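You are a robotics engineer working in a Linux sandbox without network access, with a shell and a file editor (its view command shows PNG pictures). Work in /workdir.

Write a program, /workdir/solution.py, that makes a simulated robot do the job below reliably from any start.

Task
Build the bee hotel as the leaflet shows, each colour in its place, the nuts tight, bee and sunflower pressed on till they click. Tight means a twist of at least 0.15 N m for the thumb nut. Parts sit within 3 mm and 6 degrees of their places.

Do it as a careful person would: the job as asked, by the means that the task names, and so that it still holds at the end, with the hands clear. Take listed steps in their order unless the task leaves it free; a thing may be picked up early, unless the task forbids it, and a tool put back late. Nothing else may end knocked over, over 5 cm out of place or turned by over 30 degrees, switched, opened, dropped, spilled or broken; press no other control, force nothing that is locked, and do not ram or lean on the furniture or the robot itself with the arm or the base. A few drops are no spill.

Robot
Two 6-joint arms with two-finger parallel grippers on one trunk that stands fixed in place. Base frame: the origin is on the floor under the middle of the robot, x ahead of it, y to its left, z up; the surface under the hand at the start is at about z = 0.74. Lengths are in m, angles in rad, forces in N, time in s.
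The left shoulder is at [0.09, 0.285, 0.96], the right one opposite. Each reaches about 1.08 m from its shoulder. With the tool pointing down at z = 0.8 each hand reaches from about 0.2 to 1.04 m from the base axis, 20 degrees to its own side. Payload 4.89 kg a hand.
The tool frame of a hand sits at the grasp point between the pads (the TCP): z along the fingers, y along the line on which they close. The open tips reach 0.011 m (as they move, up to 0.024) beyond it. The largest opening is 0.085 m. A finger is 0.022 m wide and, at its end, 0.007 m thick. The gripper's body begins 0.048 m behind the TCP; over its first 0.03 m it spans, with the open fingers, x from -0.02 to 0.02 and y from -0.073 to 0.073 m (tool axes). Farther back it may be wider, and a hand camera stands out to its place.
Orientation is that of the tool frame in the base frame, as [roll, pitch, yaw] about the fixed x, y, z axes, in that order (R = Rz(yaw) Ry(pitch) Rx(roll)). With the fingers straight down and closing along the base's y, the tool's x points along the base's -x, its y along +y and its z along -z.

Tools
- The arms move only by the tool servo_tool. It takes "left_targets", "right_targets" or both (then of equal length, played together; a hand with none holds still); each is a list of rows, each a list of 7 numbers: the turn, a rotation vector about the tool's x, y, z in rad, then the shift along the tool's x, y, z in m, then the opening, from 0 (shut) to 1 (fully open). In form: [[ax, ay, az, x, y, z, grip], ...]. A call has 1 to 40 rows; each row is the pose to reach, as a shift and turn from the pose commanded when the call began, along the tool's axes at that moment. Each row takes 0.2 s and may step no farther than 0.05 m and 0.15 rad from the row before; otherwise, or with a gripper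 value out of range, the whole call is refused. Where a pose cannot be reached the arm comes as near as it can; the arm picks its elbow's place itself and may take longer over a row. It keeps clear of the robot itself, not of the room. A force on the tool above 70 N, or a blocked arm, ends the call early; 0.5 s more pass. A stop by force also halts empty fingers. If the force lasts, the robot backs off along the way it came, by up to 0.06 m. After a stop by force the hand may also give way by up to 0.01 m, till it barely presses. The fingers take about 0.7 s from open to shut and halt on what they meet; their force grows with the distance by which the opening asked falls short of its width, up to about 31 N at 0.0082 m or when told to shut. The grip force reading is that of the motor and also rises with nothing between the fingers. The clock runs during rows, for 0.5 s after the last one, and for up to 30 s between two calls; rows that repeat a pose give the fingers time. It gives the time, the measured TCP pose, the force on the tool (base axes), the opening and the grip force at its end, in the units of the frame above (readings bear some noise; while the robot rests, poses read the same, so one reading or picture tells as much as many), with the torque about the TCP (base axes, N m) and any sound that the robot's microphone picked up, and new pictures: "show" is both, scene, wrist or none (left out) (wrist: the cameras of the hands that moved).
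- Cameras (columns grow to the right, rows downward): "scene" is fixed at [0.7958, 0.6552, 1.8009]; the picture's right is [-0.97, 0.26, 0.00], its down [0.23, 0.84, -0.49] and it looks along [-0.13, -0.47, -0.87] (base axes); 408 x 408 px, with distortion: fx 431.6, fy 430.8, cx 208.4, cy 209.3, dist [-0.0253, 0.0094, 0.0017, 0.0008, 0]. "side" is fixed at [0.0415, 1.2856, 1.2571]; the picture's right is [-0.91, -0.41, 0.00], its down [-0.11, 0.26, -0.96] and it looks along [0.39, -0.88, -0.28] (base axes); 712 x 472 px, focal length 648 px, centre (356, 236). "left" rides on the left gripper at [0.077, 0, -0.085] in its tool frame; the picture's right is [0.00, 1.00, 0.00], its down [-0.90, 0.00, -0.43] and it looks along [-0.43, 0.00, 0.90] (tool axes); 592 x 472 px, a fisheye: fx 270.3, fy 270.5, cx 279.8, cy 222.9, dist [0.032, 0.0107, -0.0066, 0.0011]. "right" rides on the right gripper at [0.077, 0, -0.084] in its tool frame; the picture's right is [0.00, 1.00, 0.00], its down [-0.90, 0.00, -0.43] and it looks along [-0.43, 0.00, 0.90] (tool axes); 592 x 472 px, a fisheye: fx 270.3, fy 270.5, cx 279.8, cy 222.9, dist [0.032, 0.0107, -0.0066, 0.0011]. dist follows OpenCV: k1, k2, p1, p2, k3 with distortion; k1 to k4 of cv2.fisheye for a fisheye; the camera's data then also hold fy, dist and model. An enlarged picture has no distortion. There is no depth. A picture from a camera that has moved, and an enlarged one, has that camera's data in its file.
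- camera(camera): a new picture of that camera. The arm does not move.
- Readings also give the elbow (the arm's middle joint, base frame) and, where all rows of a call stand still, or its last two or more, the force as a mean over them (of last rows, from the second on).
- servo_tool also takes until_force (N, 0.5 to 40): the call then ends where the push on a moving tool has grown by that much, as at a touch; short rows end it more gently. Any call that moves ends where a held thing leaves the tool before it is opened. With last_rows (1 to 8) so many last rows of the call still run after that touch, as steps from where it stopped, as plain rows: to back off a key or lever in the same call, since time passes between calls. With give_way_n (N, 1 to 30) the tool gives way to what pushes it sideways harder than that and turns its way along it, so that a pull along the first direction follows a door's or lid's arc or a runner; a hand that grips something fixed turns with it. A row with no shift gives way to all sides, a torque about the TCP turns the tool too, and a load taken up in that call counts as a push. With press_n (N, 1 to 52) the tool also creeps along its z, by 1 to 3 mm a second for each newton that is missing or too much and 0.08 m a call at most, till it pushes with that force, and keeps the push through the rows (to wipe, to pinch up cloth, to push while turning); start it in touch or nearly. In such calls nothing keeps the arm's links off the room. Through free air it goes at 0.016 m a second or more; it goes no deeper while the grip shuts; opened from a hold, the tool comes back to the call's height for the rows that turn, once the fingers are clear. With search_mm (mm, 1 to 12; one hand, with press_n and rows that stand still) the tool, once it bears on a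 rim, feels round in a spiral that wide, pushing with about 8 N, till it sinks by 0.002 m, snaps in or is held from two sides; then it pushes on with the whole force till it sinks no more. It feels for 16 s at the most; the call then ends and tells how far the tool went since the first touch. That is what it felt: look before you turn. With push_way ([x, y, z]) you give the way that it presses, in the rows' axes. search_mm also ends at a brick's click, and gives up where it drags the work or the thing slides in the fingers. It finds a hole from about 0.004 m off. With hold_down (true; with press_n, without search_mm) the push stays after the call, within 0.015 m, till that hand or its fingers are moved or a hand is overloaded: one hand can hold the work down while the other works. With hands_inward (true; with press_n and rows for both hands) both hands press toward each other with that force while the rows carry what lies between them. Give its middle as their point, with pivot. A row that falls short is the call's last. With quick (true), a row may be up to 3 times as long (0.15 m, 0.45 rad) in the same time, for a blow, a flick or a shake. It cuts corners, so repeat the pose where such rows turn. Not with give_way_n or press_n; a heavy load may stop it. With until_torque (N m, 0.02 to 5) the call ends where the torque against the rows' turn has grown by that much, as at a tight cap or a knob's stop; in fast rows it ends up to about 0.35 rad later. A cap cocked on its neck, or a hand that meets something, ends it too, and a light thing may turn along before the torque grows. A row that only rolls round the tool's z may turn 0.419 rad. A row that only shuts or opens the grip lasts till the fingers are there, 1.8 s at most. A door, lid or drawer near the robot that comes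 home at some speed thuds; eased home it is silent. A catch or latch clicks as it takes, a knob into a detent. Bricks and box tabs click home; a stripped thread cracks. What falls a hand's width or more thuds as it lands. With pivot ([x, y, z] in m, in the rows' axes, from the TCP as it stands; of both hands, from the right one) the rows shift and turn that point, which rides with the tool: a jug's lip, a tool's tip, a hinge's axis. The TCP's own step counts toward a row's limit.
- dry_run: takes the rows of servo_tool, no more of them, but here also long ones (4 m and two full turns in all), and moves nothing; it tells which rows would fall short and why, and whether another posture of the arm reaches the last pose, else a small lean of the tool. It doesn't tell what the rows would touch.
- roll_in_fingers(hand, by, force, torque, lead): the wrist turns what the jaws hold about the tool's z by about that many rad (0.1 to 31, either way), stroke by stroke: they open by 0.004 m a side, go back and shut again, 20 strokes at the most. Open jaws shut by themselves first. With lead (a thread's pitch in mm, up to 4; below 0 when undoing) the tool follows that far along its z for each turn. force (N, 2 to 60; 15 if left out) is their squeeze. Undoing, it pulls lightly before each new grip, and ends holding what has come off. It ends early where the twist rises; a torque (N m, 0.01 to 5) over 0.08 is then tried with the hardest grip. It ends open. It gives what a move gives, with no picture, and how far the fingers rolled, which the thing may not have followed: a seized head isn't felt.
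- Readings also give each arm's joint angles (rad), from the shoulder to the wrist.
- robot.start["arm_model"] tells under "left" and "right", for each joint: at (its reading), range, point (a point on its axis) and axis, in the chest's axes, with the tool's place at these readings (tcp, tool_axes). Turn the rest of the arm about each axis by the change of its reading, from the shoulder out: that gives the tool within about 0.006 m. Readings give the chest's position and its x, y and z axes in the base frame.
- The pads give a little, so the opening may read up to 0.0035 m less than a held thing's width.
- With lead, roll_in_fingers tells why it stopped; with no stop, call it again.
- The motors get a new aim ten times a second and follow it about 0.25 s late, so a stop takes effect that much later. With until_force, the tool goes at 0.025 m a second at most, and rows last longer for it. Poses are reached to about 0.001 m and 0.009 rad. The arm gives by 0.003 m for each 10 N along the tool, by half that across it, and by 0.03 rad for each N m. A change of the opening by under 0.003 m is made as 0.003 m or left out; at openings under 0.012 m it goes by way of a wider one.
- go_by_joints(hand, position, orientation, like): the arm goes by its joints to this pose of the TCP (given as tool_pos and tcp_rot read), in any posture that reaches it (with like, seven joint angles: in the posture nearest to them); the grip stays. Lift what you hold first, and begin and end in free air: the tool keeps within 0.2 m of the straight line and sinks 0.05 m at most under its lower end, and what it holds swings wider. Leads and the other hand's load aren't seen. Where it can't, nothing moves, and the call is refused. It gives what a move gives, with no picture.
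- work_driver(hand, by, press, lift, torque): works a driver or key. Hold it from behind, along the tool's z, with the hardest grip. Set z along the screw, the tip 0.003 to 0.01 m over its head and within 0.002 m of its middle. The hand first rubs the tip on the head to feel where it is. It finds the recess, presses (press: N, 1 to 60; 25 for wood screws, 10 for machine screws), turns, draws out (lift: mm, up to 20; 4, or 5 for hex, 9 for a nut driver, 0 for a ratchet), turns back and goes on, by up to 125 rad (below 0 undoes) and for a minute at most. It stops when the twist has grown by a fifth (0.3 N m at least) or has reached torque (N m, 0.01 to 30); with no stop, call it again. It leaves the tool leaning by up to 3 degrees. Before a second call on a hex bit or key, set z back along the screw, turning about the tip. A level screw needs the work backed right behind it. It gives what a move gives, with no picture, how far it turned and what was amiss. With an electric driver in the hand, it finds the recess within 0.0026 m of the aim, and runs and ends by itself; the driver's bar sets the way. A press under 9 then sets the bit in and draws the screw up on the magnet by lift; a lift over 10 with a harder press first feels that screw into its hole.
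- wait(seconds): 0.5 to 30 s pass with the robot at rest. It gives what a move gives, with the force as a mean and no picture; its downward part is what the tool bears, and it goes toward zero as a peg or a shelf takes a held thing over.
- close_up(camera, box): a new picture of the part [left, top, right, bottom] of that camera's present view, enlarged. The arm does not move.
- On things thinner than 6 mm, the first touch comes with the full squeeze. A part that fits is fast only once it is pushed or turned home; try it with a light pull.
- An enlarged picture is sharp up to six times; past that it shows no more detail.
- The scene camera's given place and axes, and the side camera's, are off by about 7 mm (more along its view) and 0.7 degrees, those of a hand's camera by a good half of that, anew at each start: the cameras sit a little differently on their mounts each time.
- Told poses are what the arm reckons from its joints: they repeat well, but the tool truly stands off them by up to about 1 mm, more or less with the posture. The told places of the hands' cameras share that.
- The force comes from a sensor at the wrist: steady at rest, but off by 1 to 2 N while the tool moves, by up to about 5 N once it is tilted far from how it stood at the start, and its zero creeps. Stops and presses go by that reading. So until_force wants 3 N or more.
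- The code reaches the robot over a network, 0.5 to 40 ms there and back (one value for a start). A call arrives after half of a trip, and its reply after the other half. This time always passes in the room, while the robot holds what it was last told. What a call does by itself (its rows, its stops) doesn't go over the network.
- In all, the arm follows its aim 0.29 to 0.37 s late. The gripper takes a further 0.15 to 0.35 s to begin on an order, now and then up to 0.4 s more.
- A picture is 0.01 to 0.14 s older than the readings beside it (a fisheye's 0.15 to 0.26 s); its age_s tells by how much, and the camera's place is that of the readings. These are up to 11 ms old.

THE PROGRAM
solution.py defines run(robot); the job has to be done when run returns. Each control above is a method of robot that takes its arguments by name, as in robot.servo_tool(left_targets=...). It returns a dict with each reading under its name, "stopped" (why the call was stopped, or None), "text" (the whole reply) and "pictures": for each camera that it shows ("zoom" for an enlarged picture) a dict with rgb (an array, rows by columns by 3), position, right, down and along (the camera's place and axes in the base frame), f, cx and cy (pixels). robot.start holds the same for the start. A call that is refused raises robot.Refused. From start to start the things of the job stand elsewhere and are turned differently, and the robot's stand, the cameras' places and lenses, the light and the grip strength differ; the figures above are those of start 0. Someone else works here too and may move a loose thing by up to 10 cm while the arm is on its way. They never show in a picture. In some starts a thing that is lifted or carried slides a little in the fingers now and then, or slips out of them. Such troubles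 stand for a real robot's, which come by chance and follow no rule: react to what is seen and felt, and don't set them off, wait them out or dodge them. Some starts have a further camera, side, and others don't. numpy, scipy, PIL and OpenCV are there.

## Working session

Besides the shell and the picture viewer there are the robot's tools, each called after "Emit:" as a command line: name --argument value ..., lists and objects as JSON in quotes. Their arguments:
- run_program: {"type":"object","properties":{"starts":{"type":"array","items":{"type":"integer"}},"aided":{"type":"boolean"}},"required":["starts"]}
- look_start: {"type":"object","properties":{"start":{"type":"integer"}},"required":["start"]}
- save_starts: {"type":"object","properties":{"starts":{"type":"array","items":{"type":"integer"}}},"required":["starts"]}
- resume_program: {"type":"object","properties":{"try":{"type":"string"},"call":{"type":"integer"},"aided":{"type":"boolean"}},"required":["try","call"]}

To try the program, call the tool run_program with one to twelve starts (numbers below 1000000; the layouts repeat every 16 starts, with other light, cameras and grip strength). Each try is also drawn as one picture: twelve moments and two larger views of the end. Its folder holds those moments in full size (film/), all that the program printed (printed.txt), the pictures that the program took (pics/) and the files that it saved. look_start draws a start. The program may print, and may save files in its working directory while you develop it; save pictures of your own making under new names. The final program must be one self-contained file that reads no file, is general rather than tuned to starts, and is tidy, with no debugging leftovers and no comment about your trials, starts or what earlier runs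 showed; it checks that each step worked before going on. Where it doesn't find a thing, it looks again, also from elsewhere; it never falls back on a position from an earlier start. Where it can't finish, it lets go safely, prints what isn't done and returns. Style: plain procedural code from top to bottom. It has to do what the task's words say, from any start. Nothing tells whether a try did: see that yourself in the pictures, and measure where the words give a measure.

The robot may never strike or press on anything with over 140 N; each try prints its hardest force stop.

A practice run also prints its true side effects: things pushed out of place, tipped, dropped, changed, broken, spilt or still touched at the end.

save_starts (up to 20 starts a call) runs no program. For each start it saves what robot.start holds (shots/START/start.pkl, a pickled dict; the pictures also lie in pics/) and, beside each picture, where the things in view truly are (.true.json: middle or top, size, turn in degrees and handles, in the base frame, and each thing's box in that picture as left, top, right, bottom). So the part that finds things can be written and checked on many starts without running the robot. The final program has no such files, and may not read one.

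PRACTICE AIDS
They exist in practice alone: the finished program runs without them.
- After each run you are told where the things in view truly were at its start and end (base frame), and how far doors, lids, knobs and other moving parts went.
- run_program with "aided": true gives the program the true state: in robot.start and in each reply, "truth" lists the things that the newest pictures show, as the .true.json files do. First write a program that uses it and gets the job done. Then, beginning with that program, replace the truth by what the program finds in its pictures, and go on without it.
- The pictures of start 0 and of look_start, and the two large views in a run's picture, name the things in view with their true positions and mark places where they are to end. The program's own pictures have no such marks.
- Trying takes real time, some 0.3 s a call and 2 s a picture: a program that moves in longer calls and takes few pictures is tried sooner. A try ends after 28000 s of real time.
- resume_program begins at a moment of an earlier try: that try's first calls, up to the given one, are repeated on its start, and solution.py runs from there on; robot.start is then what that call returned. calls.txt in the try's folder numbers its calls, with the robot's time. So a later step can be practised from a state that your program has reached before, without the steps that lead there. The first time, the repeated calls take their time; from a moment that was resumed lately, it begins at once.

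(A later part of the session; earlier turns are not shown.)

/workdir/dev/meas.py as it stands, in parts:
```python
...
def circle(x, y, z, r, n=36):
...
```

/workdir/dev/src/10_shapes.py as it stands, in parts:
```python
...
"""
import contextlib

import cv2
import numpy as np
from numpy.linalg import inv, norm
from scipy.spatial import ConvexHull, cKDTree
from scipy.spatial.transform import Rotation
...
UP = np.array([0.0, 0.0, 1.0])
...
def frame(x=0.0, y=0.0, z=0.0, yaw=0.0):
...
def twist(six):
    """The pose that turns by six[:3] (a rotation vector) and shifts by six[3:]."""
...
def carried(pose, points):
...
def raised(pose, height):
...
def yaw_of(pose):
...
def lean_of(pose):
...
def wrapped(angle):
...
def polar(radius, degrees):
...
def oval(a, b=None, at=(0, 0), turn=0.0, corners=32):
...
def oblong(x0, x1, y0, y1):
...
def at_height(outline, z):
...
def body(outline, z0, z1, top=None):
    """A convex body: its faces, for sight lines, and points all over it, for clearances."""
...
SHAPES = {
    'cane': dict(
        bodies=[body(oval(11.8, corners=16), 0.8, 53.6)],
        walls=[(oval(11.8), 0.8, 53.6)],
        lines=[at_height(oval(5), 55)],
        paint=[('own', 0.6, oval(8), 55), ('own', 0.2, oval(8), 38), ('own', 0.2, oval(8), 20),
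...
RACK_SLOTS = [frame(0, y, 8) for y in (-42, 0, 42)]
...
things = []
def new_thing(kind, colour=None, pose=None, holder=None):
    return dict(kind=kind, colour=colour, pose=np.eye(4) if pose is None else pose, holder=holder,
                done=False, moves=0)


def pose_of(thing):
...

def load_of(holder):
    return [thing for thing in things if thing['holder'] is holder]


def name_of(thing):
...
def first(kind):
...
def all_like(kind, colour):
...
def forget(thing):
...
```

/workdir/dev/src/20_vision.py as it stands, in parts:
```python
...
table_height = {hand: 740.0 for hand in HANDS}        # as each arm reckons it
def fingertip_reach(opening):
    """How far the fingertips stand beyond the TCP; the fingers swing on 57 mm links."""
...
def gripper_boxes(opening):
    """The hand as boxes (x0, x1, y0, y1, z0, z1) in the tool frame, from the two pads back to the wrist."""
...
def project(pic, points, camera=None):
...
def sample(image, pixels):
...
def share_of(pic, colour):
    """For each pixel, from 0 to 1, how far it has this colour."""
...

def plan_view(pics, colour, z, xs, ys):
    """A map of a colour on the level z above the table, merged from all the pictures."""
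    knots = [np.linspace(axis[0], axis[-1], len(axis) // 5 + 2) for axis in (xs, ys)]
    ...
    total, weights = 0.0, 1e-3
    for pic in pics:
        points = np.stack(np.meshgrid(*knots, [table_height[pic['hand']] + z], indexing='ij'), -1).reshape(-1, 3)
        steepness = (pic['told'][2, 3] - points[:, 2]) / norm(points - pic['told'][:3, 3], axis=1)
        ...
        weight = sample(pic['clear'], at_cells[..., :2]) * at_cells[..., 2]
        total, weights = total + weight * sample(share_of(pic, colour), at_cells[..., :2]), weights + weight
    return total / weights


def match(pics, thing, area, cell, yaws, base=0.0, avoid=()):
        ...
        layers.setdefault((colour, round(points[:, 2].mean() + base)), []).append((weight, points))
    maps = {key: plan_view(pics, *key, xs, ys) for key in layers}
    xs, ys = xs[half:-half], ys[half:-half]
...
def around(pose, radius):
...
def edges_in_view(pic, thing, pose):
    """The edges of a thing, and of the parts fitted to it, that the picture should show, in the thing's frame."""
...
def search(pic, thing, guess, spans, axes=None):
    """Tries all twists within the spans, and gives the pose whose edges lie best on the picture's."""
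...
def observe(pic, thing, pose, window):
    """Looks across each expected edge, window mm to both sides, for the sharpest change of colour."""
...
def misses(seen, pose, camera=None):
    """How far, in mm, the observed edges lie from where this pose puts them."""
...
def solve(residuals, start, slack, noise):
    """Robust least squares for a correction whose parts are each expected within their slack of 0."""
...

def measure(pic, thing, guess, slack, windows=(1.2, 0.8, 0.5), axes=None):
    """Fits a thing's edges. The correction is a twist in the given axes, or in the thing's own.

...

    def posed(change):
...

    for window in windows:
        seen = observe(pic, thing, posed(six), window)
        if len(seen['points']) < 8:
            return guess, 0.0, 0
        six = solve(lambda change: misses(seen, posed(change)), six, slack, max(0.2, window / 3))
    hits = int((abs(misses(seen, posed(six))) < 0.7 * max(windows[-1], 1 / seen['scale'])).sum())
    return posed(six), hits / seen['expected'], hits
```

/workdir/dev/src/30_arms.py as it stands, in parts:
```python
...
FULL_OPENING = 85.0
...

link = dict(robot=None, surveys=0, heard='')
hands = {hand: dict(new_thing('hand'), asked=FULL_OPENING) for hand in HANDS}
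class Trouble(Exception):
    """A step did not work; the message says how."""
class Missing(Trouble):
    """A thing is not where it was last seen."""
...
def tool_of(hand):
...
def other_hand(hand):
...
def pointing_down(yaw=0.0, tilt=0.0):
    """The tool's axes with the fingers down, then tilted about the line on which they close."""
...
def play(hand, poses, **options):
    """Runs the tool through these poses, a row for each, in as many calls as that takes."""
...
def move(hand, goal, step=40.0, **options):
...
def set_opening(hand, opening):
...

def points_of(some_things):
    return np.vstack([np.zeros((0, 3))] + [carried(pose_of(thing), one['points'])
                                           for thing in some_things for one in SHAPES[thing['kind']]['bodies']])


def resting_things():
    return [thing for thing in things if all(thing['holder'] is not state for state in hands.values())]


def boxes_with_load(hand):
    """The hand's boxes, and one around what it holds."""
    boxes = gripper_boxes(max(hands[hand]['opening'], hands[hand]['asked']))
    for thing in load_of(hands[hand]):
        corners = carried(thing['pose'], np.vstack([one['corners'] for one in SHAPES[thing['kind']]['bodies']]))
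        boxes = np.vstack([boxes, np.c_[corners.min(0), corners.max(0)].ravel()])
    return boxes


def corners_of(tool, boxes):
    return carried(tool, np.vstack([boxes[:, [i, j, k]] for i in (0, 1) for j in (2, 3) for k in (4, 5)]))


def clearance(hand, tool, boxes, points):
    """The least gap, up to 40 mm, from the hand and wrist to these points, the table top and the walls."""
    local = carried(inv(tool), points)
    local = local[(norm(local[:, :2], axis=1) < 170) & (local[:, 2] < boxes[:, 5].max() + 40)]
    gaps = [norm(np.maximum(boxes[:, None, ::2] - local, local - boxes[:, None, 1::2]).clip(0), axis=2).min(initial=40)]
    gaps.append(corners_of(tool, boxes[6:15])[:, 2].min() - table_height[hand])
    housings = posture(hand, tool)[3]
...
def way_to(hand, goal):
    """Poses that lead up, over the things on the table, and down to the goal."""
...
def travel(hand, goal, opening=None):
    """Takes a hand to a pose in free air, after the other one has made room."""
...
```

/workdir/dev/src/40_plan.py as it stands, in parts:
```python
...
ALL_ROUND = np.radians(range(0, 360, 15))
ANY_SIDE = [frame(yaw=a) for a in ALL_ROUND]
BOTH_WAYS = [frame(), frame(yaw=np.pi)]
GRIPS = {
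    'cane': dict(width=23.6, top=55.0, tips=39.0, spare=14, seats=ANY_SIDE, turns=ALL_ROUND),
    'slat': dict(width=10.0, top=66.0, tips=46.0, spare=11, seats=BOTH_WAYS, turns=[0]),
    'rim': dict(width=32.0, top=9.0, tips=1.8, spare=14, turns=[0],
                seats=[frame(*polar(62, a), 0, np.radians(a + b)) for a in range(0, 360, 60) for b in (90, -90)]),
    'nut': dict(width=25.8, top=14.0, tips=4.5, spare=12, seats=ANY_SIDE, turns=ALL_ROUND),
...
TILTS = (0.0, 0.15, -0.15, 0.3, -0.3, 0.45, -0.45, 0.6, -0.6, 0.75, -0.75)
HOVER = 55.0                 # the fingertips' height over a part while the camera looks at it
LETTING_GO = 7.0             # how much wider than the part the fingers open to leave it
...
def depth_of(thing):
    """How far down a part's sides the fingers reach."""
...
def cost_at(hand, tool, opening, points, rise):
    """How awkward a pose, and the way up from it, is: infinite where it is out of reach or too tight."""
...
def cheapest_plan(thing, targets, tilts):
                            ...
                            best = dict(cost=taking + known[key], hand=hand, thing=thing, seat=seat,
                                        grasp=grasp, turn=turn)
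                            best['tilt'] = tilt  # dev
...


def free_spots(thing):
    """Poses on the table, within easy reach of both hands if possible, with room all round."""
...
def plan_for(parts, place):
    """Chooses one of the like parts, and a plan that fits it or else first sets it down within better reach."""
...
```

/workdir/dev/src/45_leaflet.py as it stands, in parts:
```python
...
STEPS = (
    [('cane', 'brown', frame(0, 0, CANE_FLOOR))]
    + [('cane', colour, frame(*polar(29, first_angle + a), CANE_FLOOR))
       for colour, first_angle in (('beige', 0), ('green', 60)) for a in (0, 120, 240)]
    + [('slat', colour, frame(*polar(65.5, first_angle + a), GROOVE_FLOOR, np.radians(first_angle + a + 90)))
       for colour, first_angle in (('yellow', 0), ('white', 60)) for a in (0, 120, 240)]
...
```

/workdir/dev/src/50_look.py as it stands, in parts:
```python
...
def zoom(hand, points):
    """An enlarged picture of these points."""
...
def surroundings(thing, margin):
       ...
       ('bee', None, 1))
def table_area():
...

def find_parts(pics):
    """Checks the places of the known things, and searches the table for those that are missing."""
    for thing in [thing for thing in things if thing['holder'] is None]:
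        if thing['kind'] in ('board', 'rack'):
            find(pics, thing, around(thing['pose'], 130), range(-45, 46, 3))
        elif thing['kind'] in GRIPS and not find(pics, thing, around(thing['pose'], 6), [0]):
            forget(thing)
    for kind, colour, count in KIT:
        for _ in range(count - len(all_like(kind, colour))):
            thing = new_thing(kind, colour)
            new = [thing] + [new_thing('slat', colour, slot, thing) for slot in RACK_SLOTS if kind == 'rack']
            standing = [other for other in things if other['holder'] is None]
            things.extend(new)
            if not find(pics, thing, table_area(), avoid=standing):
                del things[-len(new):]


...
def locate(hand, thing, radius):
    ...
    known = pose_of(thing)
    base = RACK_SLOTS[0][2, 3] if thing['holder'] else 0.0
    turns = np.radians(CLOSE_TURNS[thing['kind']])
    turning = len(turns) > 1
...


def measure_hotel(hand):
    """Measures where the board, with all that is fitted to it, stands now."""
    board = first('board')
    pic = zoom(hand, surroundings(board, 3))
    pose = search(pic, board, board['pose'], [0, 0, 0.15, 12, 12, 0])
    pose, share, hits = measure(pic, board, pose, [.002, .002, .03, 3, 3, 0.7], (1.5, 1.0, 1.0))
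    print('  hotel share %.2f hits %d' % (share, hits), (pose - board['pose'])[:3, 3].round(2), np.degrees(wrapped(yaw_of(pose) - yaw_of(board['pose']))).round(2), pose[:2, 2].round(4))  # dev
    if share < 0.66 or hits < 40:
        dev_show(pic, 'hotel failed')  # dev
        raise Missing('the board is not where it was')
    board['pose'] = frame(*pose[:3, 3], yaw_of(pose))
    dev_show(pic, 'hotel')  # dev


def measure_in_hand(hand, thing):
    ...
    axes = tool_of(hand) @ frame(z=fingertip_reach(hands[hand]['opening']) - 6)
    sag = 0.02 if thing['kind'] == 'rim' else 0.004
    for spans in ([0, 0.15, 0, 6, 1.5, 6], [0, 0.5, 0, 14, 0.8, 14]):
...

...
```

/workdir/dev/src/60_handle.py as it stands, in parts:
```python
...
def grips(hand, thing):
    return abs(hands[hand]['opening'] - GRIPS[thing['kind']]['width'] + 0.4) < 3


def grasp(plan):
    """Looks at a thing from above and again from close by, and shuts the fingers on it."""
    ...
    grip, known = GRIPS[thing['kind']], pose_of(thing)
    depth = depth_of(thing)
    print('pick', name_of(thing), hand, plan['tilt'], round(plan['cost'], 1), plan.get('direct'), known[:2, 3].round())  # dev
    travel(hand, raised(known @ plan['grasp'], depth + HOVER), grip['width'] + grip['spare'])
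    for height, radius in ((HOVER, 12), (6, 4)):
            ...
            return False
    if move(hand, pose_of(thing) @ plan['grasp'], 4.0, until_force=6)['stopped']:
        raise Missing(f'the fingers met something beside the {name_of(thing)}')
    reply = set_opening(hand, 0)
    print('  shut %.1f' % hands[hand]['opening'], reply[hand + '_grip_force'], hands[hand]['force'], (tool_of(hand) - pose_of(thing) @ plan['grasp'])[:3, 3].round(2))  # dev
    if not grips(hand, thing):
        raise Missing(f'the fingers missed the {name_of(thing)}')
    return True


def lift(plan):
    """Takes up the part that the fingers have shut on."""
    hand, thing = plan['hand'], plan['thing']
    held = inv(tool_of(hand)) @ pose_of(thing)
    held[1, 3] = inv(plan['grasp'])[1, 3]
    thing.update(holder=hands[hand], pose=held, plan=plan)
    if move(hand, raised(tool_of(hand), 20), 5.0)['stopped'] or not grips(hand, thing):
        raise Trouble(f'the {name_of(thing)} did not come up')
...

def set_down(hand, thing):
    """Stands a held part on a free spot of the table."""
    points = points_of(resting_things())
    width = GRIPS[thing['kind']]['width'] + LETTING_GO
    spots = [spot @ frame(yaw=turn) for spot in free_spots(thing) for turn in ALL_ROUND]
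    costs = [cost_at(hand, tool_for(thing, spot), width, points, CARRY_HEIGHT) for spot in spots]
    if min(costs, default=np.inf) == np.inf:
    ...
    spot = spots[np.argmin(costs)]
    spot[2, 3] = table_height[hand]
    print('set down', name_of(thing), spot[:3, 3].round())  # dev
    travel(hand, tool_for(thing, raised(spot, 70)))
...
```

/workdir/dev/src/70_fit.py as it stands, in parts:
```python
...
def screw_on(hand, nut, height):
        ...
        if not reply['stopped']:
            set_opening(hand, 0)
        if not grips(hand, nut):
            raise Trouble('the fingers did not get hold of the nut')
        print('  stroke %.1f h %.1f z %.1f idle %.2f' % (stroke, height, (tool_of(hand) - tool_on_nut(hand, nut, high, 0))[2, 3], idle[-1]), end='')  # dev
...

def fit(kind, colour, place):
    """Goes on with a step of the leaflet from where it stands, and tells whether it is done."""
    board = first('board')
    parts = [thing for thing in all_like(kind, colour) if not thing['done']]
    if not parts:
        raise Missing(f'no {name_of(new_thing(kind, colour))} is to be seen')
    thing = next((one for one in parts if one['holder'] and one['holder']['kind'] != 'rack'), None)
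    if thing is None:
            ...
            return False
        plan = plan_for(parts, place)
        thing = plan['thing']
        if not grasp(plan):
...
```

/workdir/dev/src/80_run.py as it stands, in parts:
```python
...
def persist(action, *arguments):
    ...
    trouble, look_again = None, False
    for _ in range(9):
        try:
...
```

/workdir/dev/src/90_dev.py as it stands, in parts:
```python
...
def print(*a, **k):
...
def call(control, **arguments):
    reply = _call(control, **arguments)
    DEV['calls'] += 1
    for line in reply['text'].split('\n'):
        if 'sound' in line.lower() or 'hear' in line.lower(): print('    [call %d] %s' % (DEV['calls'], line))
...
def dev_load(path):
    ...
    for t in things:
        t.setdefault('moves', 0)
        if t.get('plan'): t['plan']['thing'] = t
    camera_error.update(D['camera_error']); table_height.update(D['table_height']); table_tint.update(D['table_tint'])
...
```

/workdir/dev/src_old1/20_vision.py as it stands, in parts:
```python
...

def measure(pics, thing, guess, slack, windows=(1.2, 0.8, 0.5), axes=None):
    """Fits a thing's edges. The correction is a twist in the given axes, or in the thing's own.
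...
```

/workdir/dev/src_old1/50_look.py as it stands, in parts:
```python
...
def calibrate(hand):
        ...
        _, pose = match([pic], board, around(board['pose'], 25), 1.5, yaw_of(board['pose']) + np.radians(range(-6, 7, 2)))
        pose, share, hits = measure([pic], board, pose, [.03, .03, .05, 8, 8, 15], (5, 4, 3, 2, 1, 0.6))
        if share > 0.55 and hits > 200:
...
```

View /workdir/pics/tmp.png

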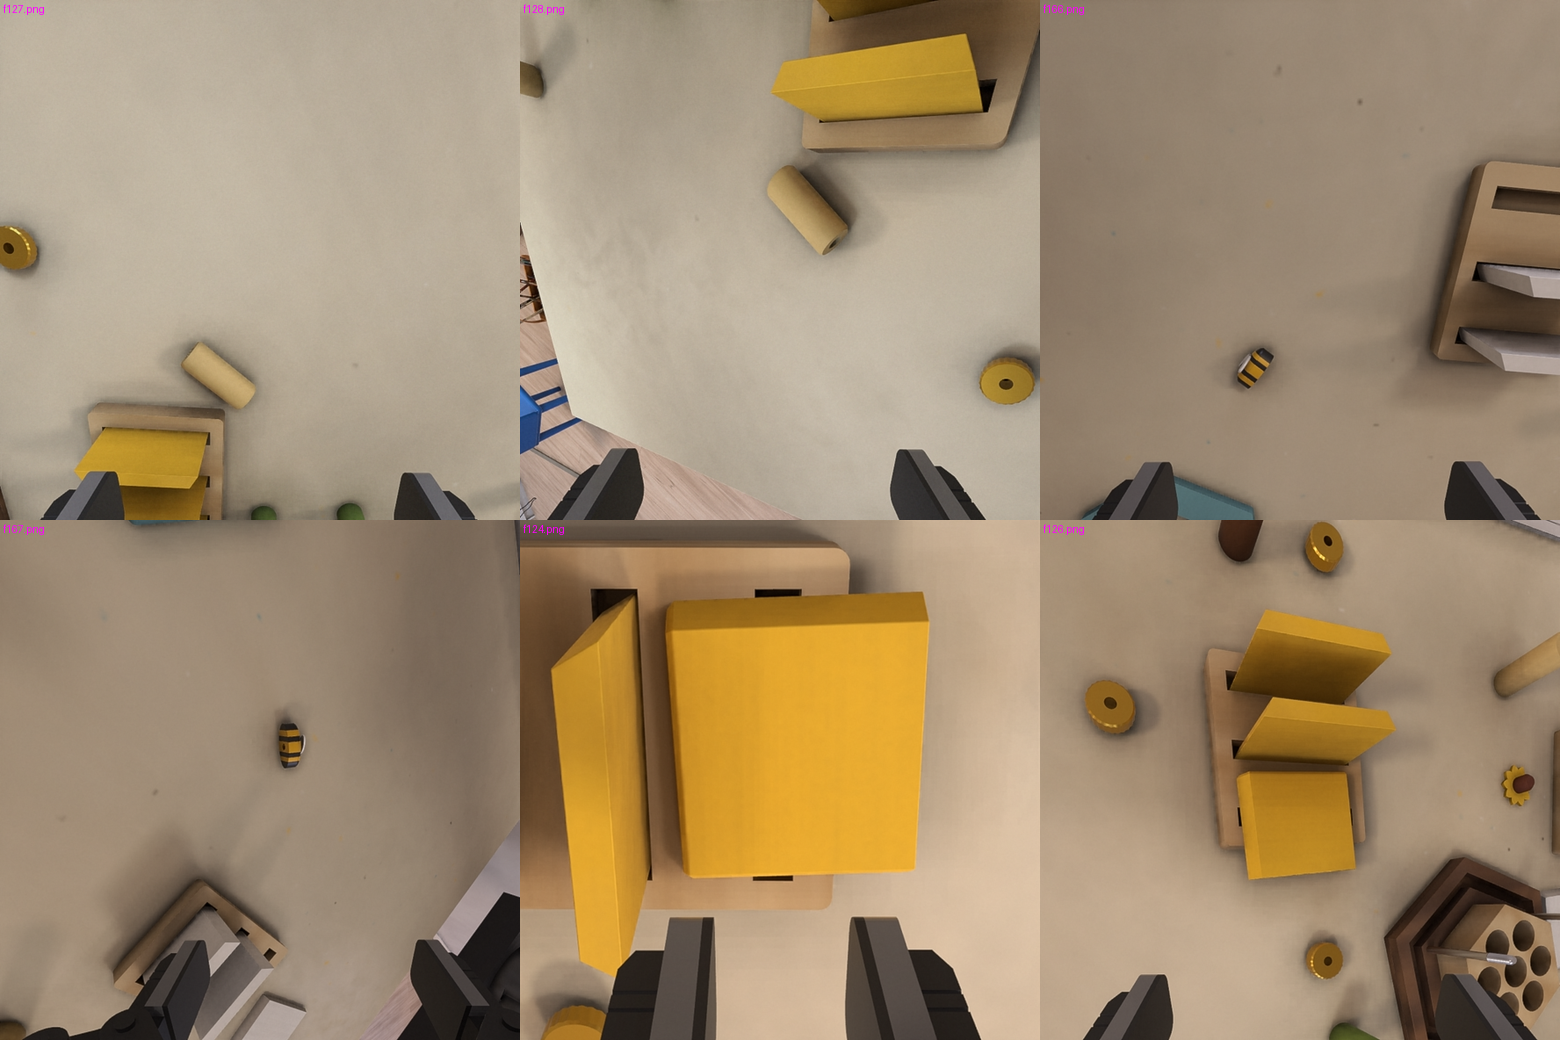

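```bash
cd /workdir/dev; cat > ed1.py <<'EOF'
import re
def sub(path, old, new, count=1):
    s = open(path).read()
    assert s.count(old) >= 1, (path, old)
    assert count != 1 or s.count(old) == 1, (path, old, s.count(old))
    open(path, 'w').write(s.replace(old, new))
EOF
cat > e1.py <<'EOF'
exec(open('ed1.py').read())
P='src/10_shapes.py'
sub(P, "                done=False, moves=0)", "                done=False, fallen=False, moves=0, tries=0)")
sub(P, '''def load_of(holder):''', '''def points_of(some_things):
    return np.vstack([np.zeros((0, 3))] + [carried(pose_of(thing), one['points'])
                                           for thing in some_things for one in SHAPES[thing['kind']]['bodies']])


def extent_of(thing):
    """A thing's middle, in its own frame, and how far it reaches from there."""
    points = points_of([new_thing(thing['kind'])])
    middle = (points.min(0) + points.max(0)) / 2
    return middle, norm(points - middle, axis=1).max()


def middle_of(thing):
    return carried(pose_of(thing), extent_of(thing)[0])


def turned_over(thing):
    """Poses, in a thing's own frame, that leave its middle in place: as it is, and half a turn about x, y and z."""
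    middle = frame(*extent_of(thing)[0])
    return [middle @ twist([*np.pi * axis, 0, 0, 0]) @ inv(middle) for axis in np.eye(4)[:, 1:]]


def same_ways_up(thing):
    """Those of these poses in which a part can be fitted: canes and slats go in either way up."""
    return turned_over(thing)[:3 if thing['kind'] in ('cane', 'slat') else 1:2]


def load_of(holder):''')
P='src/30_arms.py'
sub(P, '''def points_of(some_things):
    return np.vstack([np.zeros((0, 3))] + [carried(pose_of(thing), one['points'])
                                           for thing in some_things for one in SHAPES[thing['kind']]['bodies']])


''', '')
sub(P, "link = dict(robot=None, surveys=0, heard='')", "link = dict(robot=None, surveys=0, heard='', plan=None)")
P='src/20_vision.py'
sub(P, '''def plan_view(pics, colour, z, xs, ys):
    """A map of a colour on the level z above the table, merged from all the pictures."""''', '''def plan_view(pics, shares, z, xs, ys):
    """A map, on the level z above the table, merged from each picture's share of a colour."""''')
sub(P, "    for pic in pics:\n        points = np.stack(np.meshgrid(*knots", "    for pic, share in zip(pics, shares):\n        points = np.stack(np.meshgrid(*knots")
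sub(P, "sample(share_of(pic, colour), at_cells[..., :2])", "sample(share, at_cells[..., :2])")
sub(P, "maps = {key: plan_view(pics, *key, xs, ys) for key in layers}", "maps = {(colour, z): plan_view(pics, (share_of(pic, colour) for pic in pics), z, xs, ys) for colour, z in layers}")
sub(P, "def measure(pic, thing,", "def measure(pics, thing,")
sub(P, '''        seen = observe(pic, thing, posed(six), window)
        if len(seen['points']) < 8:
            return guess, 0.0, 0
        six = solve(lambda change: misses(seen, posed(change)), six, slack, max(0.2, window / 3))
    hits = int((abs(misses(seen, posed(six))) < 0.7 * max(windows[-1], 1 / seen['scale'])).sum())
    return posed(six), hits / seen['expected'], hits
''', '''        seen = [observe(pic, thing, posed(six), window) for pic in pics]
        if sum(len(one['points']) for one in seen) < 8:
            return guess, 0.0, 0
        six = solve(lambda change: np.concatenate([misses(one, posed(change)) for one in seen]),
                    six, slack, max(0.2, window / 3))
    hits = sum(int((abs(misses(one, posed(six))) < 0.7 * max(windows[-1], 1 / one['scale'])).sum()) for one in seen)
    return posed(six), hits / sum(one['expected'] for one in seen), hits
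''')
P='src/50_look.py'
sub(P, "measure(pic, ", "measure([pic], ", 0)
sub(P, '''def find_parts(pics):
    """Checks the places of the known things, and searches the table for those that are missing."""
    for thing in [thing for thing in things if thing['holder'] is None]:
        if thing['kind'] in ('board', 'rack'):
            find(pics, thing, around(thing['pose'], 130), range(-45, 46, 3))
        elif thing['kind'] in GRIPS and not find(pics, thing, around(thing['pose'], 6), [0]):
            forget(thing)
    for kind, colour, count in KIT:
        for _ in range(count - len(all_like(kind, colour))):
            thing = new_thing(kind, colour)
            new = [thing] + [new_thing('slat', colour, slot, thing) for slot in RACK_SLOTS if kind == 'rack']
            standing = [other for other in things if other['holder'] is None]
            things.extend(new)
            if not find(pics, thing, table_area(), avoid=standing):
                del things[-len(new):]
''', '''def check_places(pics):
    """Follows the board and the racks, and forgets the parts that are no longer where they were."""
    for thing in list(things):
        if thing['kind'] in ('board', 'rack'):
            find(pics, thing, around(thing['pose'], 130), range(-45, 46, 3))
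        elif thing['tries'] > 1 or thing['kind'] in GRIPS and thing['holder'] is None and (
                thing['fallen'] or not find(pics, thing, around(thing['pose'], 6), [0])):
            forget(thing)


def find_parts(pics, untouched=False):
    """Searches the table for the things that are missing; once the work has begun, they may lie any way up."""
    check_places(pics)
    for kind, colour, count in KIT:
        for _ in range(count - len(all_like(kind, colour))):
            thing = new_thing(kind, colour)
            new = [thing] + [new_thing('slat', colour, slot, thing) for slot in RACK_SLOTS if kind == 'rack']
            standing = [other for other in things if other['holder'] is None]
            things.extend(new)
            if not (find(pics, thing, table_area(), avoid=standing) if untouched or kind == 'rack'
                    else any(examine(thing, spot) for spot in stray_spots(pics, thing))):
                del things[-len(new):]
''')
sub(P, "    base = RACK_SLOTS[0][2, 3] if thing['holder'] else 0.0\n", "    base = known[2, 3] - table_height[hand]\n    base = RACK_SLOTS[0][2, 3] if thing['holder'] else base if base > 4 else 0.0\n")
sub(P, '''def measure_hotel(hand):
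    """Measures where the board, with all that is fitted to it, stands now."""
    board = first('board')
    pic = zoom(hand, surroundings(board, 3))
    pose = search(pic, board, board['pose'], [0, 0, 0.15, 12, 12, 0])
    pose, share, hits = measure([pic], board, pose, [.002, .002, .03, 3, 3, 0.7], (1.5, 1.0, 1.0))
    print('  hotel share %.2f hits %d' % (share, hits), (pose - board['pose'])[:3, 3].round(2), np.degrees(wrapped(yaw_of(pose) - yaw_of(board['pose']))).round(2), pose[:2, 2].round(4))  # dev
    if share < 0.66 or hits < 40:
        dev_show(pic, 'hotel failed')  # dev
        raise Missing('the board is not where it was')
    board['pose'] = frame(*pose[:3, 3], yaw_of(pose))
''', '''def measure_stand(hand, stand):
    """Measures where a rack, or the board with all that is fitted to it, stands now."""
    pic = zoom(hand, surroundings(stand, 3))
    pose = search(pic, stand, stand['pose'], [0, 0, 0.15, 12, 12, 0])
    pose, share, hits = measure([pic], stand, pose, [.002, .002, .03, 3, 3, 0.7], (1.5, 1.0, 1.0))
    print('  %s share %%.2f hits %%d' % stand['kind'].replace('board', 'hotel') % (share, hits), (pose - stand['pose'])[:3, 3].round(2), np.degrees(wrapped(yaw_of(pose) - yaw_of(stand['pose']))).round(2), pose[:2, 2].round(4))  # dev
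    if share < 0.66 or hits < 40:
        dev_show(pic, 'hotel failed')  # dev
        raise Missing(f'the {name_of(stand)} is not where it was')
    stand['pose'] = frame(*pose[:3, 3], yaw_of(pose))
''')
sub(P, '''    sag = 0.02 if''', '''    thing['pose'][1, 3] = inv(thing['plan']['grasp'])[1, 3] + (inv(tool_of(hand)) @ pic['told'])[1, 3]
    sag = 0.02 if''')
P='src/70_fit.py'
sub(P, "        measure_hotel(hand)\n        left", "        measure_stand(hand, board)\n        left")
sub(P, "        measure_hotel(hand)\n        height", "        measure_stand(hand, first('board'))\n        height")
sub(P, '''def fit(kind, colour, place):
    """Goes on with a step of the leaflet from where it stands, and tells whether it is done."""
    board = first('board')
    parts = [thing for thing in all_like(kind, colour) if not thing['done']]
    if not parts:
        raise Missing(f'no {name_of(new_thing(kind, colour))} is to be seen')
''', '''def rests_in(thing, place):
    """Whether a loose part stands in this place of the board, though it may not be home yet."""
    offset = inv(first('board')['pose'] @ place) @ pose_of(thing)
    askew = min(abs(wrapped(yaw_of(offset) - turn)) for turn in GRIPS[thing['kind']]['turns'])
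    return (thing['holder'] is None and norm(offset[:2, 3]) < 3 and offset[2, 3] < FITS[thing['kind']][0] - 1
            and (askew < 0.08 or thing['kind'] in ('cane', 'nut')))


def fit(kind, colour, place):
    """Goes on with a step of the leaflet from where it stands, and tells whether it is done."""
    board = first('board')
    if any(thing['fallen'] for thing in things):
        stand_up_one()
        return False
    parts = [thing for thing in all_like(kind, colour) if not thing['done']]
    if not parts:
        raise Missing(f'no {name_of(new_thing(kind, colour))} is to be seen')
    for thing in parts:
        if link['plan'] and rests_in(thing, place):
            thing.update(holder=board, pose=place @ frame(yaw=link['plan']['turn']), plan=link['plan'])
''')
sub(P, "        plan = plan_for(parts, place)\n", "        plan = link['plan'] = plan_for(parts, place)\n")
P='src/40_plan.py'
sub(P, "                                        grasp=grasp, turn=turn)", "                                        grasp=grasp, width=grip['width'], turn=turn)")
P='src/60_handle.py'
sub(P, "abs(hands[hand]['opening'] - GRIPS[thing['kind']]['width'] + 0.4) < 3", "abs(hands[hand]['opening'] - thing['plan']['width'] + 0.4) < 3")
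sub(P, '''def grasp(plan):''', '''def shut_on(plan):
    """Goes the last bit to the grasp, feeling its way, and shuts the fingers."""
    hand, thing = plan['hand'], plan['thing']
    if move(hand, pose_of(thing) @ plan['grasp'], 4.0, until_force=6)['stopped']:
        raise Missing(f'the fingers met something beside the {name_of(thing)}')
    reply = set_opening(hand, 0)  # dev
    print('  shut %.1f' % hands[hand]['opening'], reply[hand + '_grip_force'], hands[hand]['force'], (tool_of(hand) - pose_of(thing) @ plan['grasp'])[:3, 3].round(2))  # dev
    set_opening(hand, 0)  # final
    if abs(hands[hand]['opening'] - plan['width'] + 0.4) > 3:
        raise Missing(f'the fingers missed the {name_of(thing)}')


def grasp(plan):''')
sub(P, '''    if move(hand, pose_of(thing) @ plan['grasp'], 4.0, until_force=6)['stopped']:
        raise Missing(f'the fingers met something beside the {name_of(thing)}')
    reply = set_opening(hand, 0)
    print('  shut %.1f' % hands[hand]['opening'], reply[hand + '_grip_force'], hands[hand]['force'], (tool_of(hand) - pose_of(thing) @ plan['grasp'])[:3, 3].round(2))  # dev
    if not grips(hand, thing):
        raise Missing(f'the fingers missed the {name_of(thing)}')
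    return True
''', '''    shut_on(plan)
    return True
''')
sub(P, '''    reply = set_opening(hand, 0)  # dev
    print('  shut %.1f' % hands[hand]['opening'], reply[hand + '_grip_force'], hands[hand]['force'], (tool_of(hand) - pose_of(thing) @ plan['grasp'])[:3, 3].round(2))  # dev
    set_opening(hand, 0)  # final
''', '''    set_opening(hand, 0)
    print('  shut %.1f' % hands[hand]['opening'], DEV['reply'][hand + '_grip_force'], hands[hand]['force'], (tool_of(hand) - pose_of(thing) @ plan['grasp'])[:3, 3].round(2))  # dev
''')
sub(P, "    depth = depth_of(thing)\n    print('pick'", "    depth = depth_of(thing)\n    thing['tries'] += 1\n    print('pick'")
sub(P, '''def lift(plan):
    """Takes up the part that the fingers have shut on."""
    hand, thing = plan['hand'], plan['thing']
    held = inv(tool_of(hand)) @ pose_of(thing)
    held[1, 3] = inv(plan['grasp'])[1, 3]
    thing.update(holder=hands[hand], pose=held, plan=plan)
''', '''def note_held(plan):
    held = inv(tool_of(plan['hand'])) @ pose_of(plan['thing'])
    held[1, 3] = inv(plan['grasp'])[1, 3]
    plan['thing'].update(holder=hands[plan['hand']], pose=held, plan=plan, tries=0)


def lift(plan):
    """Takes up the part that the fingers have shut on."""
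    hand, thing = plan['hand'], plan['thing']
    note_held(plan)
''')
sub(P, '''def set_down(hand, thing):
    """Stands a held part on a free spot of the table."""
    points = points_of(resting_things())
    width = GRIPS[thing['kind']]['width'] + LETTING_GO
    spots = [spot @ frame(yaw=turn) for spot in free_spots(thing) for turn in ALL_ROUND]
''', '''def tilt_of(tool):
    return np.pi - lean_of(tool)


def attitude_of(thing):
    """The pose, on level ground, in which a held part is let go: upright, if the hand can tilt that far.

    If it cannot, a tall part is laid down, and a squat one is left to tip the rest of the way."""
    tool, attitude = inv(thing['pose']), np.eye(4)
    if tilt_of(tool) > MOST_TILT + 0.2:
        axis = np.cross(tool[:3, 2], -UP)
        angle = tilt_of(tool) - MOST_TILT * (thing['kind'] not in ('cane', 'slat'))
        attitude = twist([*axis / norm(axis) * angle, 0, 0, 0])
    points = np.vstack([points_of([new_thing(thing['kind'], pose=attitude)]),
                        corners_of(attitude @ tool, gripper_boxes(thing['plan']['width'])[:2]) - UP])
    return frame(*-carried(attitude, extent_of(thing)[0])[:2], -points[:, 2].min()) @ attitude


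def set_down(hand, thing):
    """Puts a held part on a free spot of the table."""
    points, attitude = points_of(resting_things()), attitude_of(thing)
    width = thing['plan']['width'] + LETTING_GO
    spots = [frame(*spot[:2, 3], table_height[hand], turn) @ attitude for spot in free_spots(thing) for turn in ALL_ROUND]
''')
sub(P, "    spot[2, 3] = table_height[hand]\n", "")
P='src/40_plan.py'
sub(P, "HOVER = 55.0 ", "MOST_TILT = 0.85\nHOVER = 55.0 ")
P='src/80_run.py'
sub(P, "    find_parts(pics)\n    return True", "    find_parts(pics, untouched=True)\n    return True")
sub(P, "    for _ in range(9):", "    for _ in range(14):")
P='src/90_dev.py'
sub(P, "    DEV['calls'] += 1\n", "    DEV['calls'] += 1; DEV['reply'] = reply\n")
sub(P, "        t.setdefault('moves', 0)\n", "        t.setdefault('moves', 0); t.setdefault('tries', 0); t.setdefault('fallen', False)\n        if t.get('plan'): t['plan'].setdefault('width', GRIPS[t['kind']]['width'])\n")
EOF
python3 e1.py
cat > src/55_stray.py <<'EOF'
# ---------------------------------------------------------------- finding a part that has gone astray

def colours_of(thing):
    """A thing's colours, the most telling one first."""
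    return {'rim': ['teal'], 'nut': ['yellow'], 'sunflower': ['yellow', 'brown'], 'bee': ['yellow', 'black', 'white'],
            'board': ['brown'], 'rack': ['wood']}.get(thing['kind'], [thing['colour']])


def stray_share(pic, thing, colours):
    """For each pixel, how far it has one of the colours where no other known thing accounts for that."""
    pieces = [(carried(pose_of(other), one['points']), other['kind'] != 'leaflet' and colours_of(other)[0] not in colours)
              for other in resting_things() if other is not thing for one in SHAPES[other['kind']]['bodies']]
    telling = np.ones_like(pic['clear'])
    for points, unlike in sorted(pieces, key=lambda piece: piece[0][:, 2].max()):
        cv2.fillConvexPoly(telling, cv2.convexHull(project(pic, points).round().astype(np.int32)), float(unlike))
    share = sum(share_of(pic, colour) for colour in colours).clip(0, 1)
    return share * cv2.erode(telling, np.ones((9, 9))) * pic['clear']


def stray_spots(pics, thing):
    """Up to three points at which the survey shows a part's colour unaccounted for, the likeliest first."""
    x0, x1, y0, y1 = table_area()
    xs, ys, zs = np.arange(x0 - 15, x1 + 15, 3), np.arange(y0 - 15, y1 + 15, 3), (8, 28, 52, 80)
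    shares = [stray_share(pic, thing, colours_of(thing)[:1]) for pic in pics]
    blur = extent_of(thing)[1] / 6
    maps = np.array([cv2.GaussianBlur(plan_view(pics, shares, z, xs, ys), (0, 0), blur) for z in zs])
    spots = []
    while len(spots) < 3 and maps.max() > 0.04:
        k, i, j = np.unravel_index(maps.argmax(), maps.shape)
        spots.append(np.array([xs[i], ys[j], table_height['left'] + zs[k]]))
        print('  stray', name_of(thing), spots[-1].round(), round(maps.max(), 2))  # dev
        maps *= np.hypot(xs[:, None] - xs[i], ys - ys[j]) > 14 * blur
    return spots


def rough_poses(pics, thing, spot):
    """Poses near the spot at which a part lies best within its colours in all the pictures."""
    middle, radius = extent_of(thing)
    points = points_of([new_thing(thing['kind'])]) - middle
    points = points[np.argsort(-norm(points, axis=1))[:len(points) * 2 // 3:len(points) // 120 + 1]]
    shares = [stray_share(pic, thing, colours_of(thing)) for pic in pics]

    def misfits(twists):
        turned = Rotation.from_rotvec(twists[:3].T).as_matrix() @ points.T
        placed = (turned.transpose(0, 2, 1) + twists[3:].T[:, None] + spot).reshape(-1, 3)
        seen = sum(sample(share, project(pic, placed).reshape(-1, len(points), 2)) for pic, share in zip(pics, shares))
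        sunk = (table_height[pics[0]['hand']] - 2 - placed[:, 2]).clip(0).reshape(seen.shape)
        return (sunk - seen).mean(1)

    bounds = [(-np.pi, np.pi)] * 3 + [(-radius, radius)] * 2 + [(-45, 45)]
    found = [differential_evolution(misfits, bounds, popsize=25, maxiter=90, tol=1e-3, seed=seed, polish=False,
                                    vectorized=True, updating='deferred') for seed in range(3)]
    print('  rough', [round(-one.fun / len(pics), 2) for one in found], end='')  # dev
    return [frame(*spot) @ twist(one.x) @ frame(*-middle) for one in found]


def fit_stray(pics, thing, spot):
    """The pose of a part near the spot, any way up, and the share and the number of its edge points found."""
    guesses = [pose @ flip for pose in rough_poses(pics, thing, spot) for flip in turned_over(thing)]
    guesses += [first('board')['pose'] @ place for kind, colour, place in STEPS
                if (kind, colour) == (thing['kind'], thing['colour'])]
    middle, radius = extent_of(thing)
    slack = [4 / radius] * 3 + [4] * 3
    fits = [measure(pics, thing, guess, slack, (3, 2, 1.2, 0.8), guess @ frame(*middle))
            for guess in guesses if norm(carried(guess, middle) - spot) < radius + 50]
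    print(' shares', np.round([one[1] for one in fits], 2))  # dev
    return max(fits, key=lambda one: one[1] * min(one[2], 100), default=(None, 0.0, 0))


def examine(thing, spot):
    """Looks at a spot from several sides, tells whether the part is there, and notes how it lies."""
    hand = min(HANDS, key=lambda one: (len(load_of(hands[one])), norm(hands[one]['shoulder'] - spot)))
    radius = extent_of(thing)[1]
    thing['pose'] = np.eye(4)
    pics = []
    for view in spread_views(hand, spot, 5):
        travel(hand, view, FULL_OPENING)
        for stand in [] if pics else resting_things():
            if stand['kind'] in ('board', 'rack') and norm(middle_of(stand) - spot) < 130 + radius:
                with contextlib.suppress(Missing):
                    measure_stand(hand, stand)
        pics.append(zoom(hand, spot + at_height(oval(radius + 45), 0)))
    pose, share, hits = fit_stray(pics, thing, spot) if len(pics) > 1 else (None, 0.0, 0)
    dev_examined(pics, thing, spot, pose, share, hits)  # dev
    if share < 0.55 or hits < 40:
        return False
    pose = min((pose @ flip for flip in same_ways_up(thing)), key=lean_of)
    thing['fallen'] = lean_of(pose) * radius > 3.5
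    thing['pose'] = pose
    if not thing['fallen']:
        yaw = yaw_of(pose)
        thing['pose'] = frame(*middle_of(thing), yaw) @ frame(*-extent_of(thing)[0])
    return True


EOF
cat > src/65_fallen.py <<'EOF'
# ---------------------------------------------------------------- standing up a part that has fallen

# Where a part can be pinched, however it lies: a frame on it whose y the fingers close along, and the width there.
SLAT_FACES = [(frame(x, 0, 52) @ way, 10.0) for x in (-20, 0, 20) for way in BOTH_WAYS]
SLAT_EDGES = [(frame(x, 0, 33) @ twist([angle, 0, 0, 0, 0, 0]), 66.0) for x in (-20, 20) for angle in (np.pi / 2, -np.pi / 2)]
PINCHES = {
    'cane': [(frame(z=z) @ side, 23.6) for z in (28, 40) for side in ANY_SIDE],
    'slat': SLAT_FACES + SLAT_EDGES,
    'rim': [(raised(seat, 6), 32.0) for seat in GRIPS['rim']['seats']],
    'nut': [(raised(side, 9), 25.8) for side in ANY_SIDE],
    'sunflower': [(raised(side, 10), 15.0) for side in ANY_SIDE]
    + [(frame(z=3, yaw=np.radians(a + 90)), 37.0) for a in range(0, 360, 36)],
    'bee': [(raised(way, 7), 18.0) for way in BOTH_WAYS] + [(frame(z=6, yaw=np.pi / 2) @ way, 32.0) for way in BOTH_WAYS],
}
PINCH_SPARE = 13.0


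def pinch_at(seat, width, angle):
    return seat @ pointing_down(0, angle) @ frame(z=7 - fingertip_reach(width))


def cheapest_pinch(thing):
    """The best way to take a part as it lies; one that lets the same hand stand it up counts as better."""
    points, floor = points_of(resting_things()), points_of([thing])[:, 2].min()
    points = points[norm(points - middle_of(thing), axis=1) < 450]
    options = []
    for pose in (thing['pose'] @ flip for flip in same_ways_up(thing)):
        for (seat, width), angle in itertools.product(PINCHES[thing['kind']], ALL_ROUND):
            tool = pose @ pinch_at(seat, width, angle)
            rise = max(0.0, floor + 1.5 - corners_of(tool, gripper_boxes(width)[:2])[:, 2].min())
            if tilt_of(tool) < MOST_TILT and rise * np.cos(tilt_of(tool)) < 5:
                grasp = inv(pose) @ raised(tool, rise)
                short = max(0.0, tilt_of(grasp) - MOST_TILT)
                cost = 3 * tilt_of(tool) ** 2 + 3 * tilt_of(grasp) + 30 * short + 8 * abs(tool[2, 1])
                options += [dict(cost=cost, hand=hand, thing=thing, pose=pose, grasp=grasp, width=width) for hand in HANDS]
    best = dict(cost=np.inf)
    for plan in sorted(options, key=lambda one: one['cost']):
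        for back in (0, 20, 45):
            if plan['cost'] < best['cost']:
                tool = plan['pose'] @ plan['grasp'] @ frame(z=-back)
                plan['cost'] += cost_at(plan['hand'], tool, plan['width'] + PINCH_SPARE, points, 80)
        best = min(best, plan, key=lambda one: one['cost'])
    return best


def pinch(plan):
    """Comes at a fallen part along the fingers, after another look, and shuts them on it."""
    hand, thing = plan['hand'], plan['thing']
    thing['pose'] = plan['pose']
    print('pinch', name_of(thing), hand, plan['width'], 'cost %.1f tilt %.2f after %.2f' % (plan['cost'], tilt_of(plan['pose'] @ plan['grasp']), tilt_of(plan['grasp'])))  # dev
    travel(hand, thing['pose'] @ plan['grasp'] @ frame(z=-45), plan['width'] + PINCH_SPARE)
    pic, axes = zoom(hand, surroundings(thing, 8)), frame(*middle_of(thing))
    pose = search(pic, thing, thing['pose'], [0, 0, 0.05, 3, 3, 0], axes)
    pose, share, hits = measure([pic], thing, pose, [0, 0, .02, 1, 1, 0], axes=axes)
    print('  relook share %.2f hits %d' % (share, hits), (pose - thing['pose'])[:3, 3].round(2))  # dev
    dev_show(pic, 'relook')  # dev
    if share < 0.5 and hits > 0:
        raise Missing(f'the fallen {name_of(thing)} is not where it was')
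    thing['pose'] = pose
    move(hand, pose @ plan['grasp'] @ frame(z=-38), 3.0)
    shut_on(plan)


def drag_clear(thing):
    """Presses the shut fingertips on a part that is hemmed in, and slides it toward free room."""
    own, points = points_of([thing]), points_of([other for other in resting_things() if other is not thing])
    in_the_way = cKDTree(points[points[:, 2] > own[:, 2].min() + 3])
    shift = max((np.r_[polar(35, bearing), 0] for bearing in range(0, 360, 15)),
                key=lambda way: sum(in_the_way.query(own + part * way)[0].min() for part in (0.25, 0.5, 1)))
    middle = middle_of(thing)
    top = own[norm(own[:, :2] - middle[:2], axis=1) < 14][:, 2].max()
    tools = [frame(*middle[:2], top + fingertip_reach(0)) @ pointing_down(yaw) for yaw in ALL_ROUND]
    costs = {(hand, k): sum(cost_at(hand, frame(*part * shift) @ tool, 0, points, 80) for part in (0, 0.5, 1))
             for hand in HANDS for k, tool in enumerate(tools) if not load_of(hands[hand])}
    hand, k = min(costs, key=costs.get)
    if costs[hand, k] == np.inf:
        raise Trouble(f'no hand can get at the fallen {name_of(thing)}')
    print('drag', name_of(thing), hand, shift.round())  # dev
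    travel(hand, raised(tools[k], 25), 0.0)
    if move(hand, raised(tools[k], -10), 2.0, until_force=4)['stopped']:
        move(hand, frame(*shift) @ tool_of(hand), 3.0, press_n=6)
    move(hand, raised(tool_of(hand), 30), 5.0)
    return middle + shift


def hand_over(giver, thing):
    """Passes a slat that is held by its edges to the other hand, which takes it by its faces."""
    taker, side = other_hand(giver), 1 if giver == 'left' else -1
    giver_points = np.vstack([body(oblong(*box[:4]), *box[4:])['points'] for box in gripper_boxes(FULL_OPENING)])
    points = points_of(resting_things())
    meeting = raised(free_spots(thing)[0], 150)[:3, 3]
    best = dict(cost=np.inf)
    for flip, (seat, width), tilt, yaw in itertools.product(same_ways_up(thing), SLAT_FACES, TILTS[::2] + TILTS[1::2], (0, 0.5, -0.5)):
        held, grasp = thing['pose'] @ flip, pinch_at(seat, width, tilt)
        turn = Rotation.align_vectors([[0, -side, -1], [0, side, -1]], [held[2, :3], grasp[:3, 2]])[0]
        pose = frame(*meeting, yaw) @ twist([*turn.as_rotvec(), 0, 0, 0]) @ frame(*-extent_of(thing)[0])
        cost = abs(tilt) + abs(yaw)
        if cost < best['cost']:
            cost += 5 * cost_at(taker, pose @ grasp, width + 24, carried(pose @ inv(held), giver_points), 0)
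        for hand, tool in ((giver, pose @ inv(held)), (taker, pose @ grasp)):
            if cost < best['cost']:
                cost += cost_at(hand, tool, FULL_OPENING, points, 0) + cost_at(hand, tool @ frame(z=-70), 0, points, 0)
        if cost < best['cost']:
            best = dict(cost=cost, hand=taker, thing=thing, pose=pose, held=held, grasp=grasp, width=width)
            best['note'] = seat[:3, 3], tilt, yaw  # dev
    if best['cost'] == np.inf:
        raise Trouble('the hands find no place to meet')
    print('hand over', round(best['cost'], 1), best['note'], meeting.round())  # dev
    travel(giver, best['pose'] @ inv(best['held']))
    measure_in_hand(giver, thing)
    thing['pose'] = min((thing['pose'] @ flip for flip in same_ways_up(thing)), key=lambda pose: norm(pose - best['held']))
    thing['plan']['grasp'] = inv(thing['pose'])
    hands[taker]['asked'] = best['width'] + 24
    play(taker, way_to(taker, pose_of(thing) @ best['grasp'] @ frame(z=-70)))
    shut_on(best)
    note_held(best)
    set_opening(giver, FULL_OPENING)
    move(giver, tool_of(giver) @ frame(z=-70), 8.0)


def stand_up_one():
    """Takes a step toward having the fallen parts upright on the table, and looks at what came of it."""
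    thing = next((one for one in things if one['fallen'] and one['holder']), None)
    for hand, state in hands.items():
        for other in load_of(state):
            if other is not thing:
                set_down(hand, other)
    if thing is None:
        fallen = sorted((one for one in things if one['fallen']), key=lambda one: -middle_of(one)[2])
        plan = min((cheapest_pinch(one) for one in fallen), key=lambda one: one['cost'])
        thing = plan.get('thing', fallen[0])
        if plan['cost'] < np.inf:
            pinch(plan)
            lift(plan)
    if thing['holder'] is None:
        spot = drag_clear(thing)
    else:
        if thing['plan']['width'] == SLAT_EDGES[0][1]:
            hand_over(thing['plan']['hand'], thing)
        set_down(thing['plan']['hand'], thing)
        spot = middle_of(thing)
    if not examine(thing, spot):
        forget(thing)
        raise Missing(f'the {name_of(thing)} is not where it was left')


EOF
python3 - <<'EOF'
exec(open('/workdir/dev/ed1.py').read())
P='/workdir/dev/src/10_shapes.py'
sub(P, "import contextlib\n", "import contextlib\nimport itertools\n")
sub(P, "from scipy.spatial import", "from scipy.optimize import differential_evolution\nfrom scipy.spatial import")
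open('/workdir/dev/src/90_dev.py','a').write('''def dev_examined(pics, thing, spot, pose, share, hits):
    pickle.dump(dict(ns=[p['n'] for p in pics], spot=spot, at=next(i for i, t in enumerate(things) if t is thing)), open('ex%03d.pkl' % pics[-1]['n'], 'wb')) if pics else None
    if pose is None: return print('  examine: nothing')
    thing['pose'] = pose
    print('  examine', name_of(thing), 'share %.2f hits %d' % (share, hits), 'middle', (middle_of(thing) - [0, 0, table_height['left']]).round(1), 'lean %.2f' % lean_of(pose), 'up in part', pose[2, :3].round(2), '(x%03d call %d)' % (pics[-1]['n'], DEV['calls']))
    ims = []
    for pic in pics:
        im = np.ascontiguousarray(pic['rgb'][..., ::-1].astype(np.uint8))
        for u in project(pic, carried(pose, next(edges_in_view(pic, thing, pose)))):
            if abs(u).max() < 2000: cv2.circle(im, tuple(int(v) for v in np.round(u * 16)), 18, (255, 0, 255), -1, cv2.LINE_AA, 4)
        ims.append(cv2.resize(im, (400, 400), interpolation=cv2.INTER_AREA))
    cv2.imwrite('x%03d.jpg' % pics[-1]['n'], np.hstack(ims))
    thing['pose'] = np.eye(4)
''')
EOF
./build.sh dev; grep -n "measure_hotel" src/*
```

```text
1869 ../solution.py
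```

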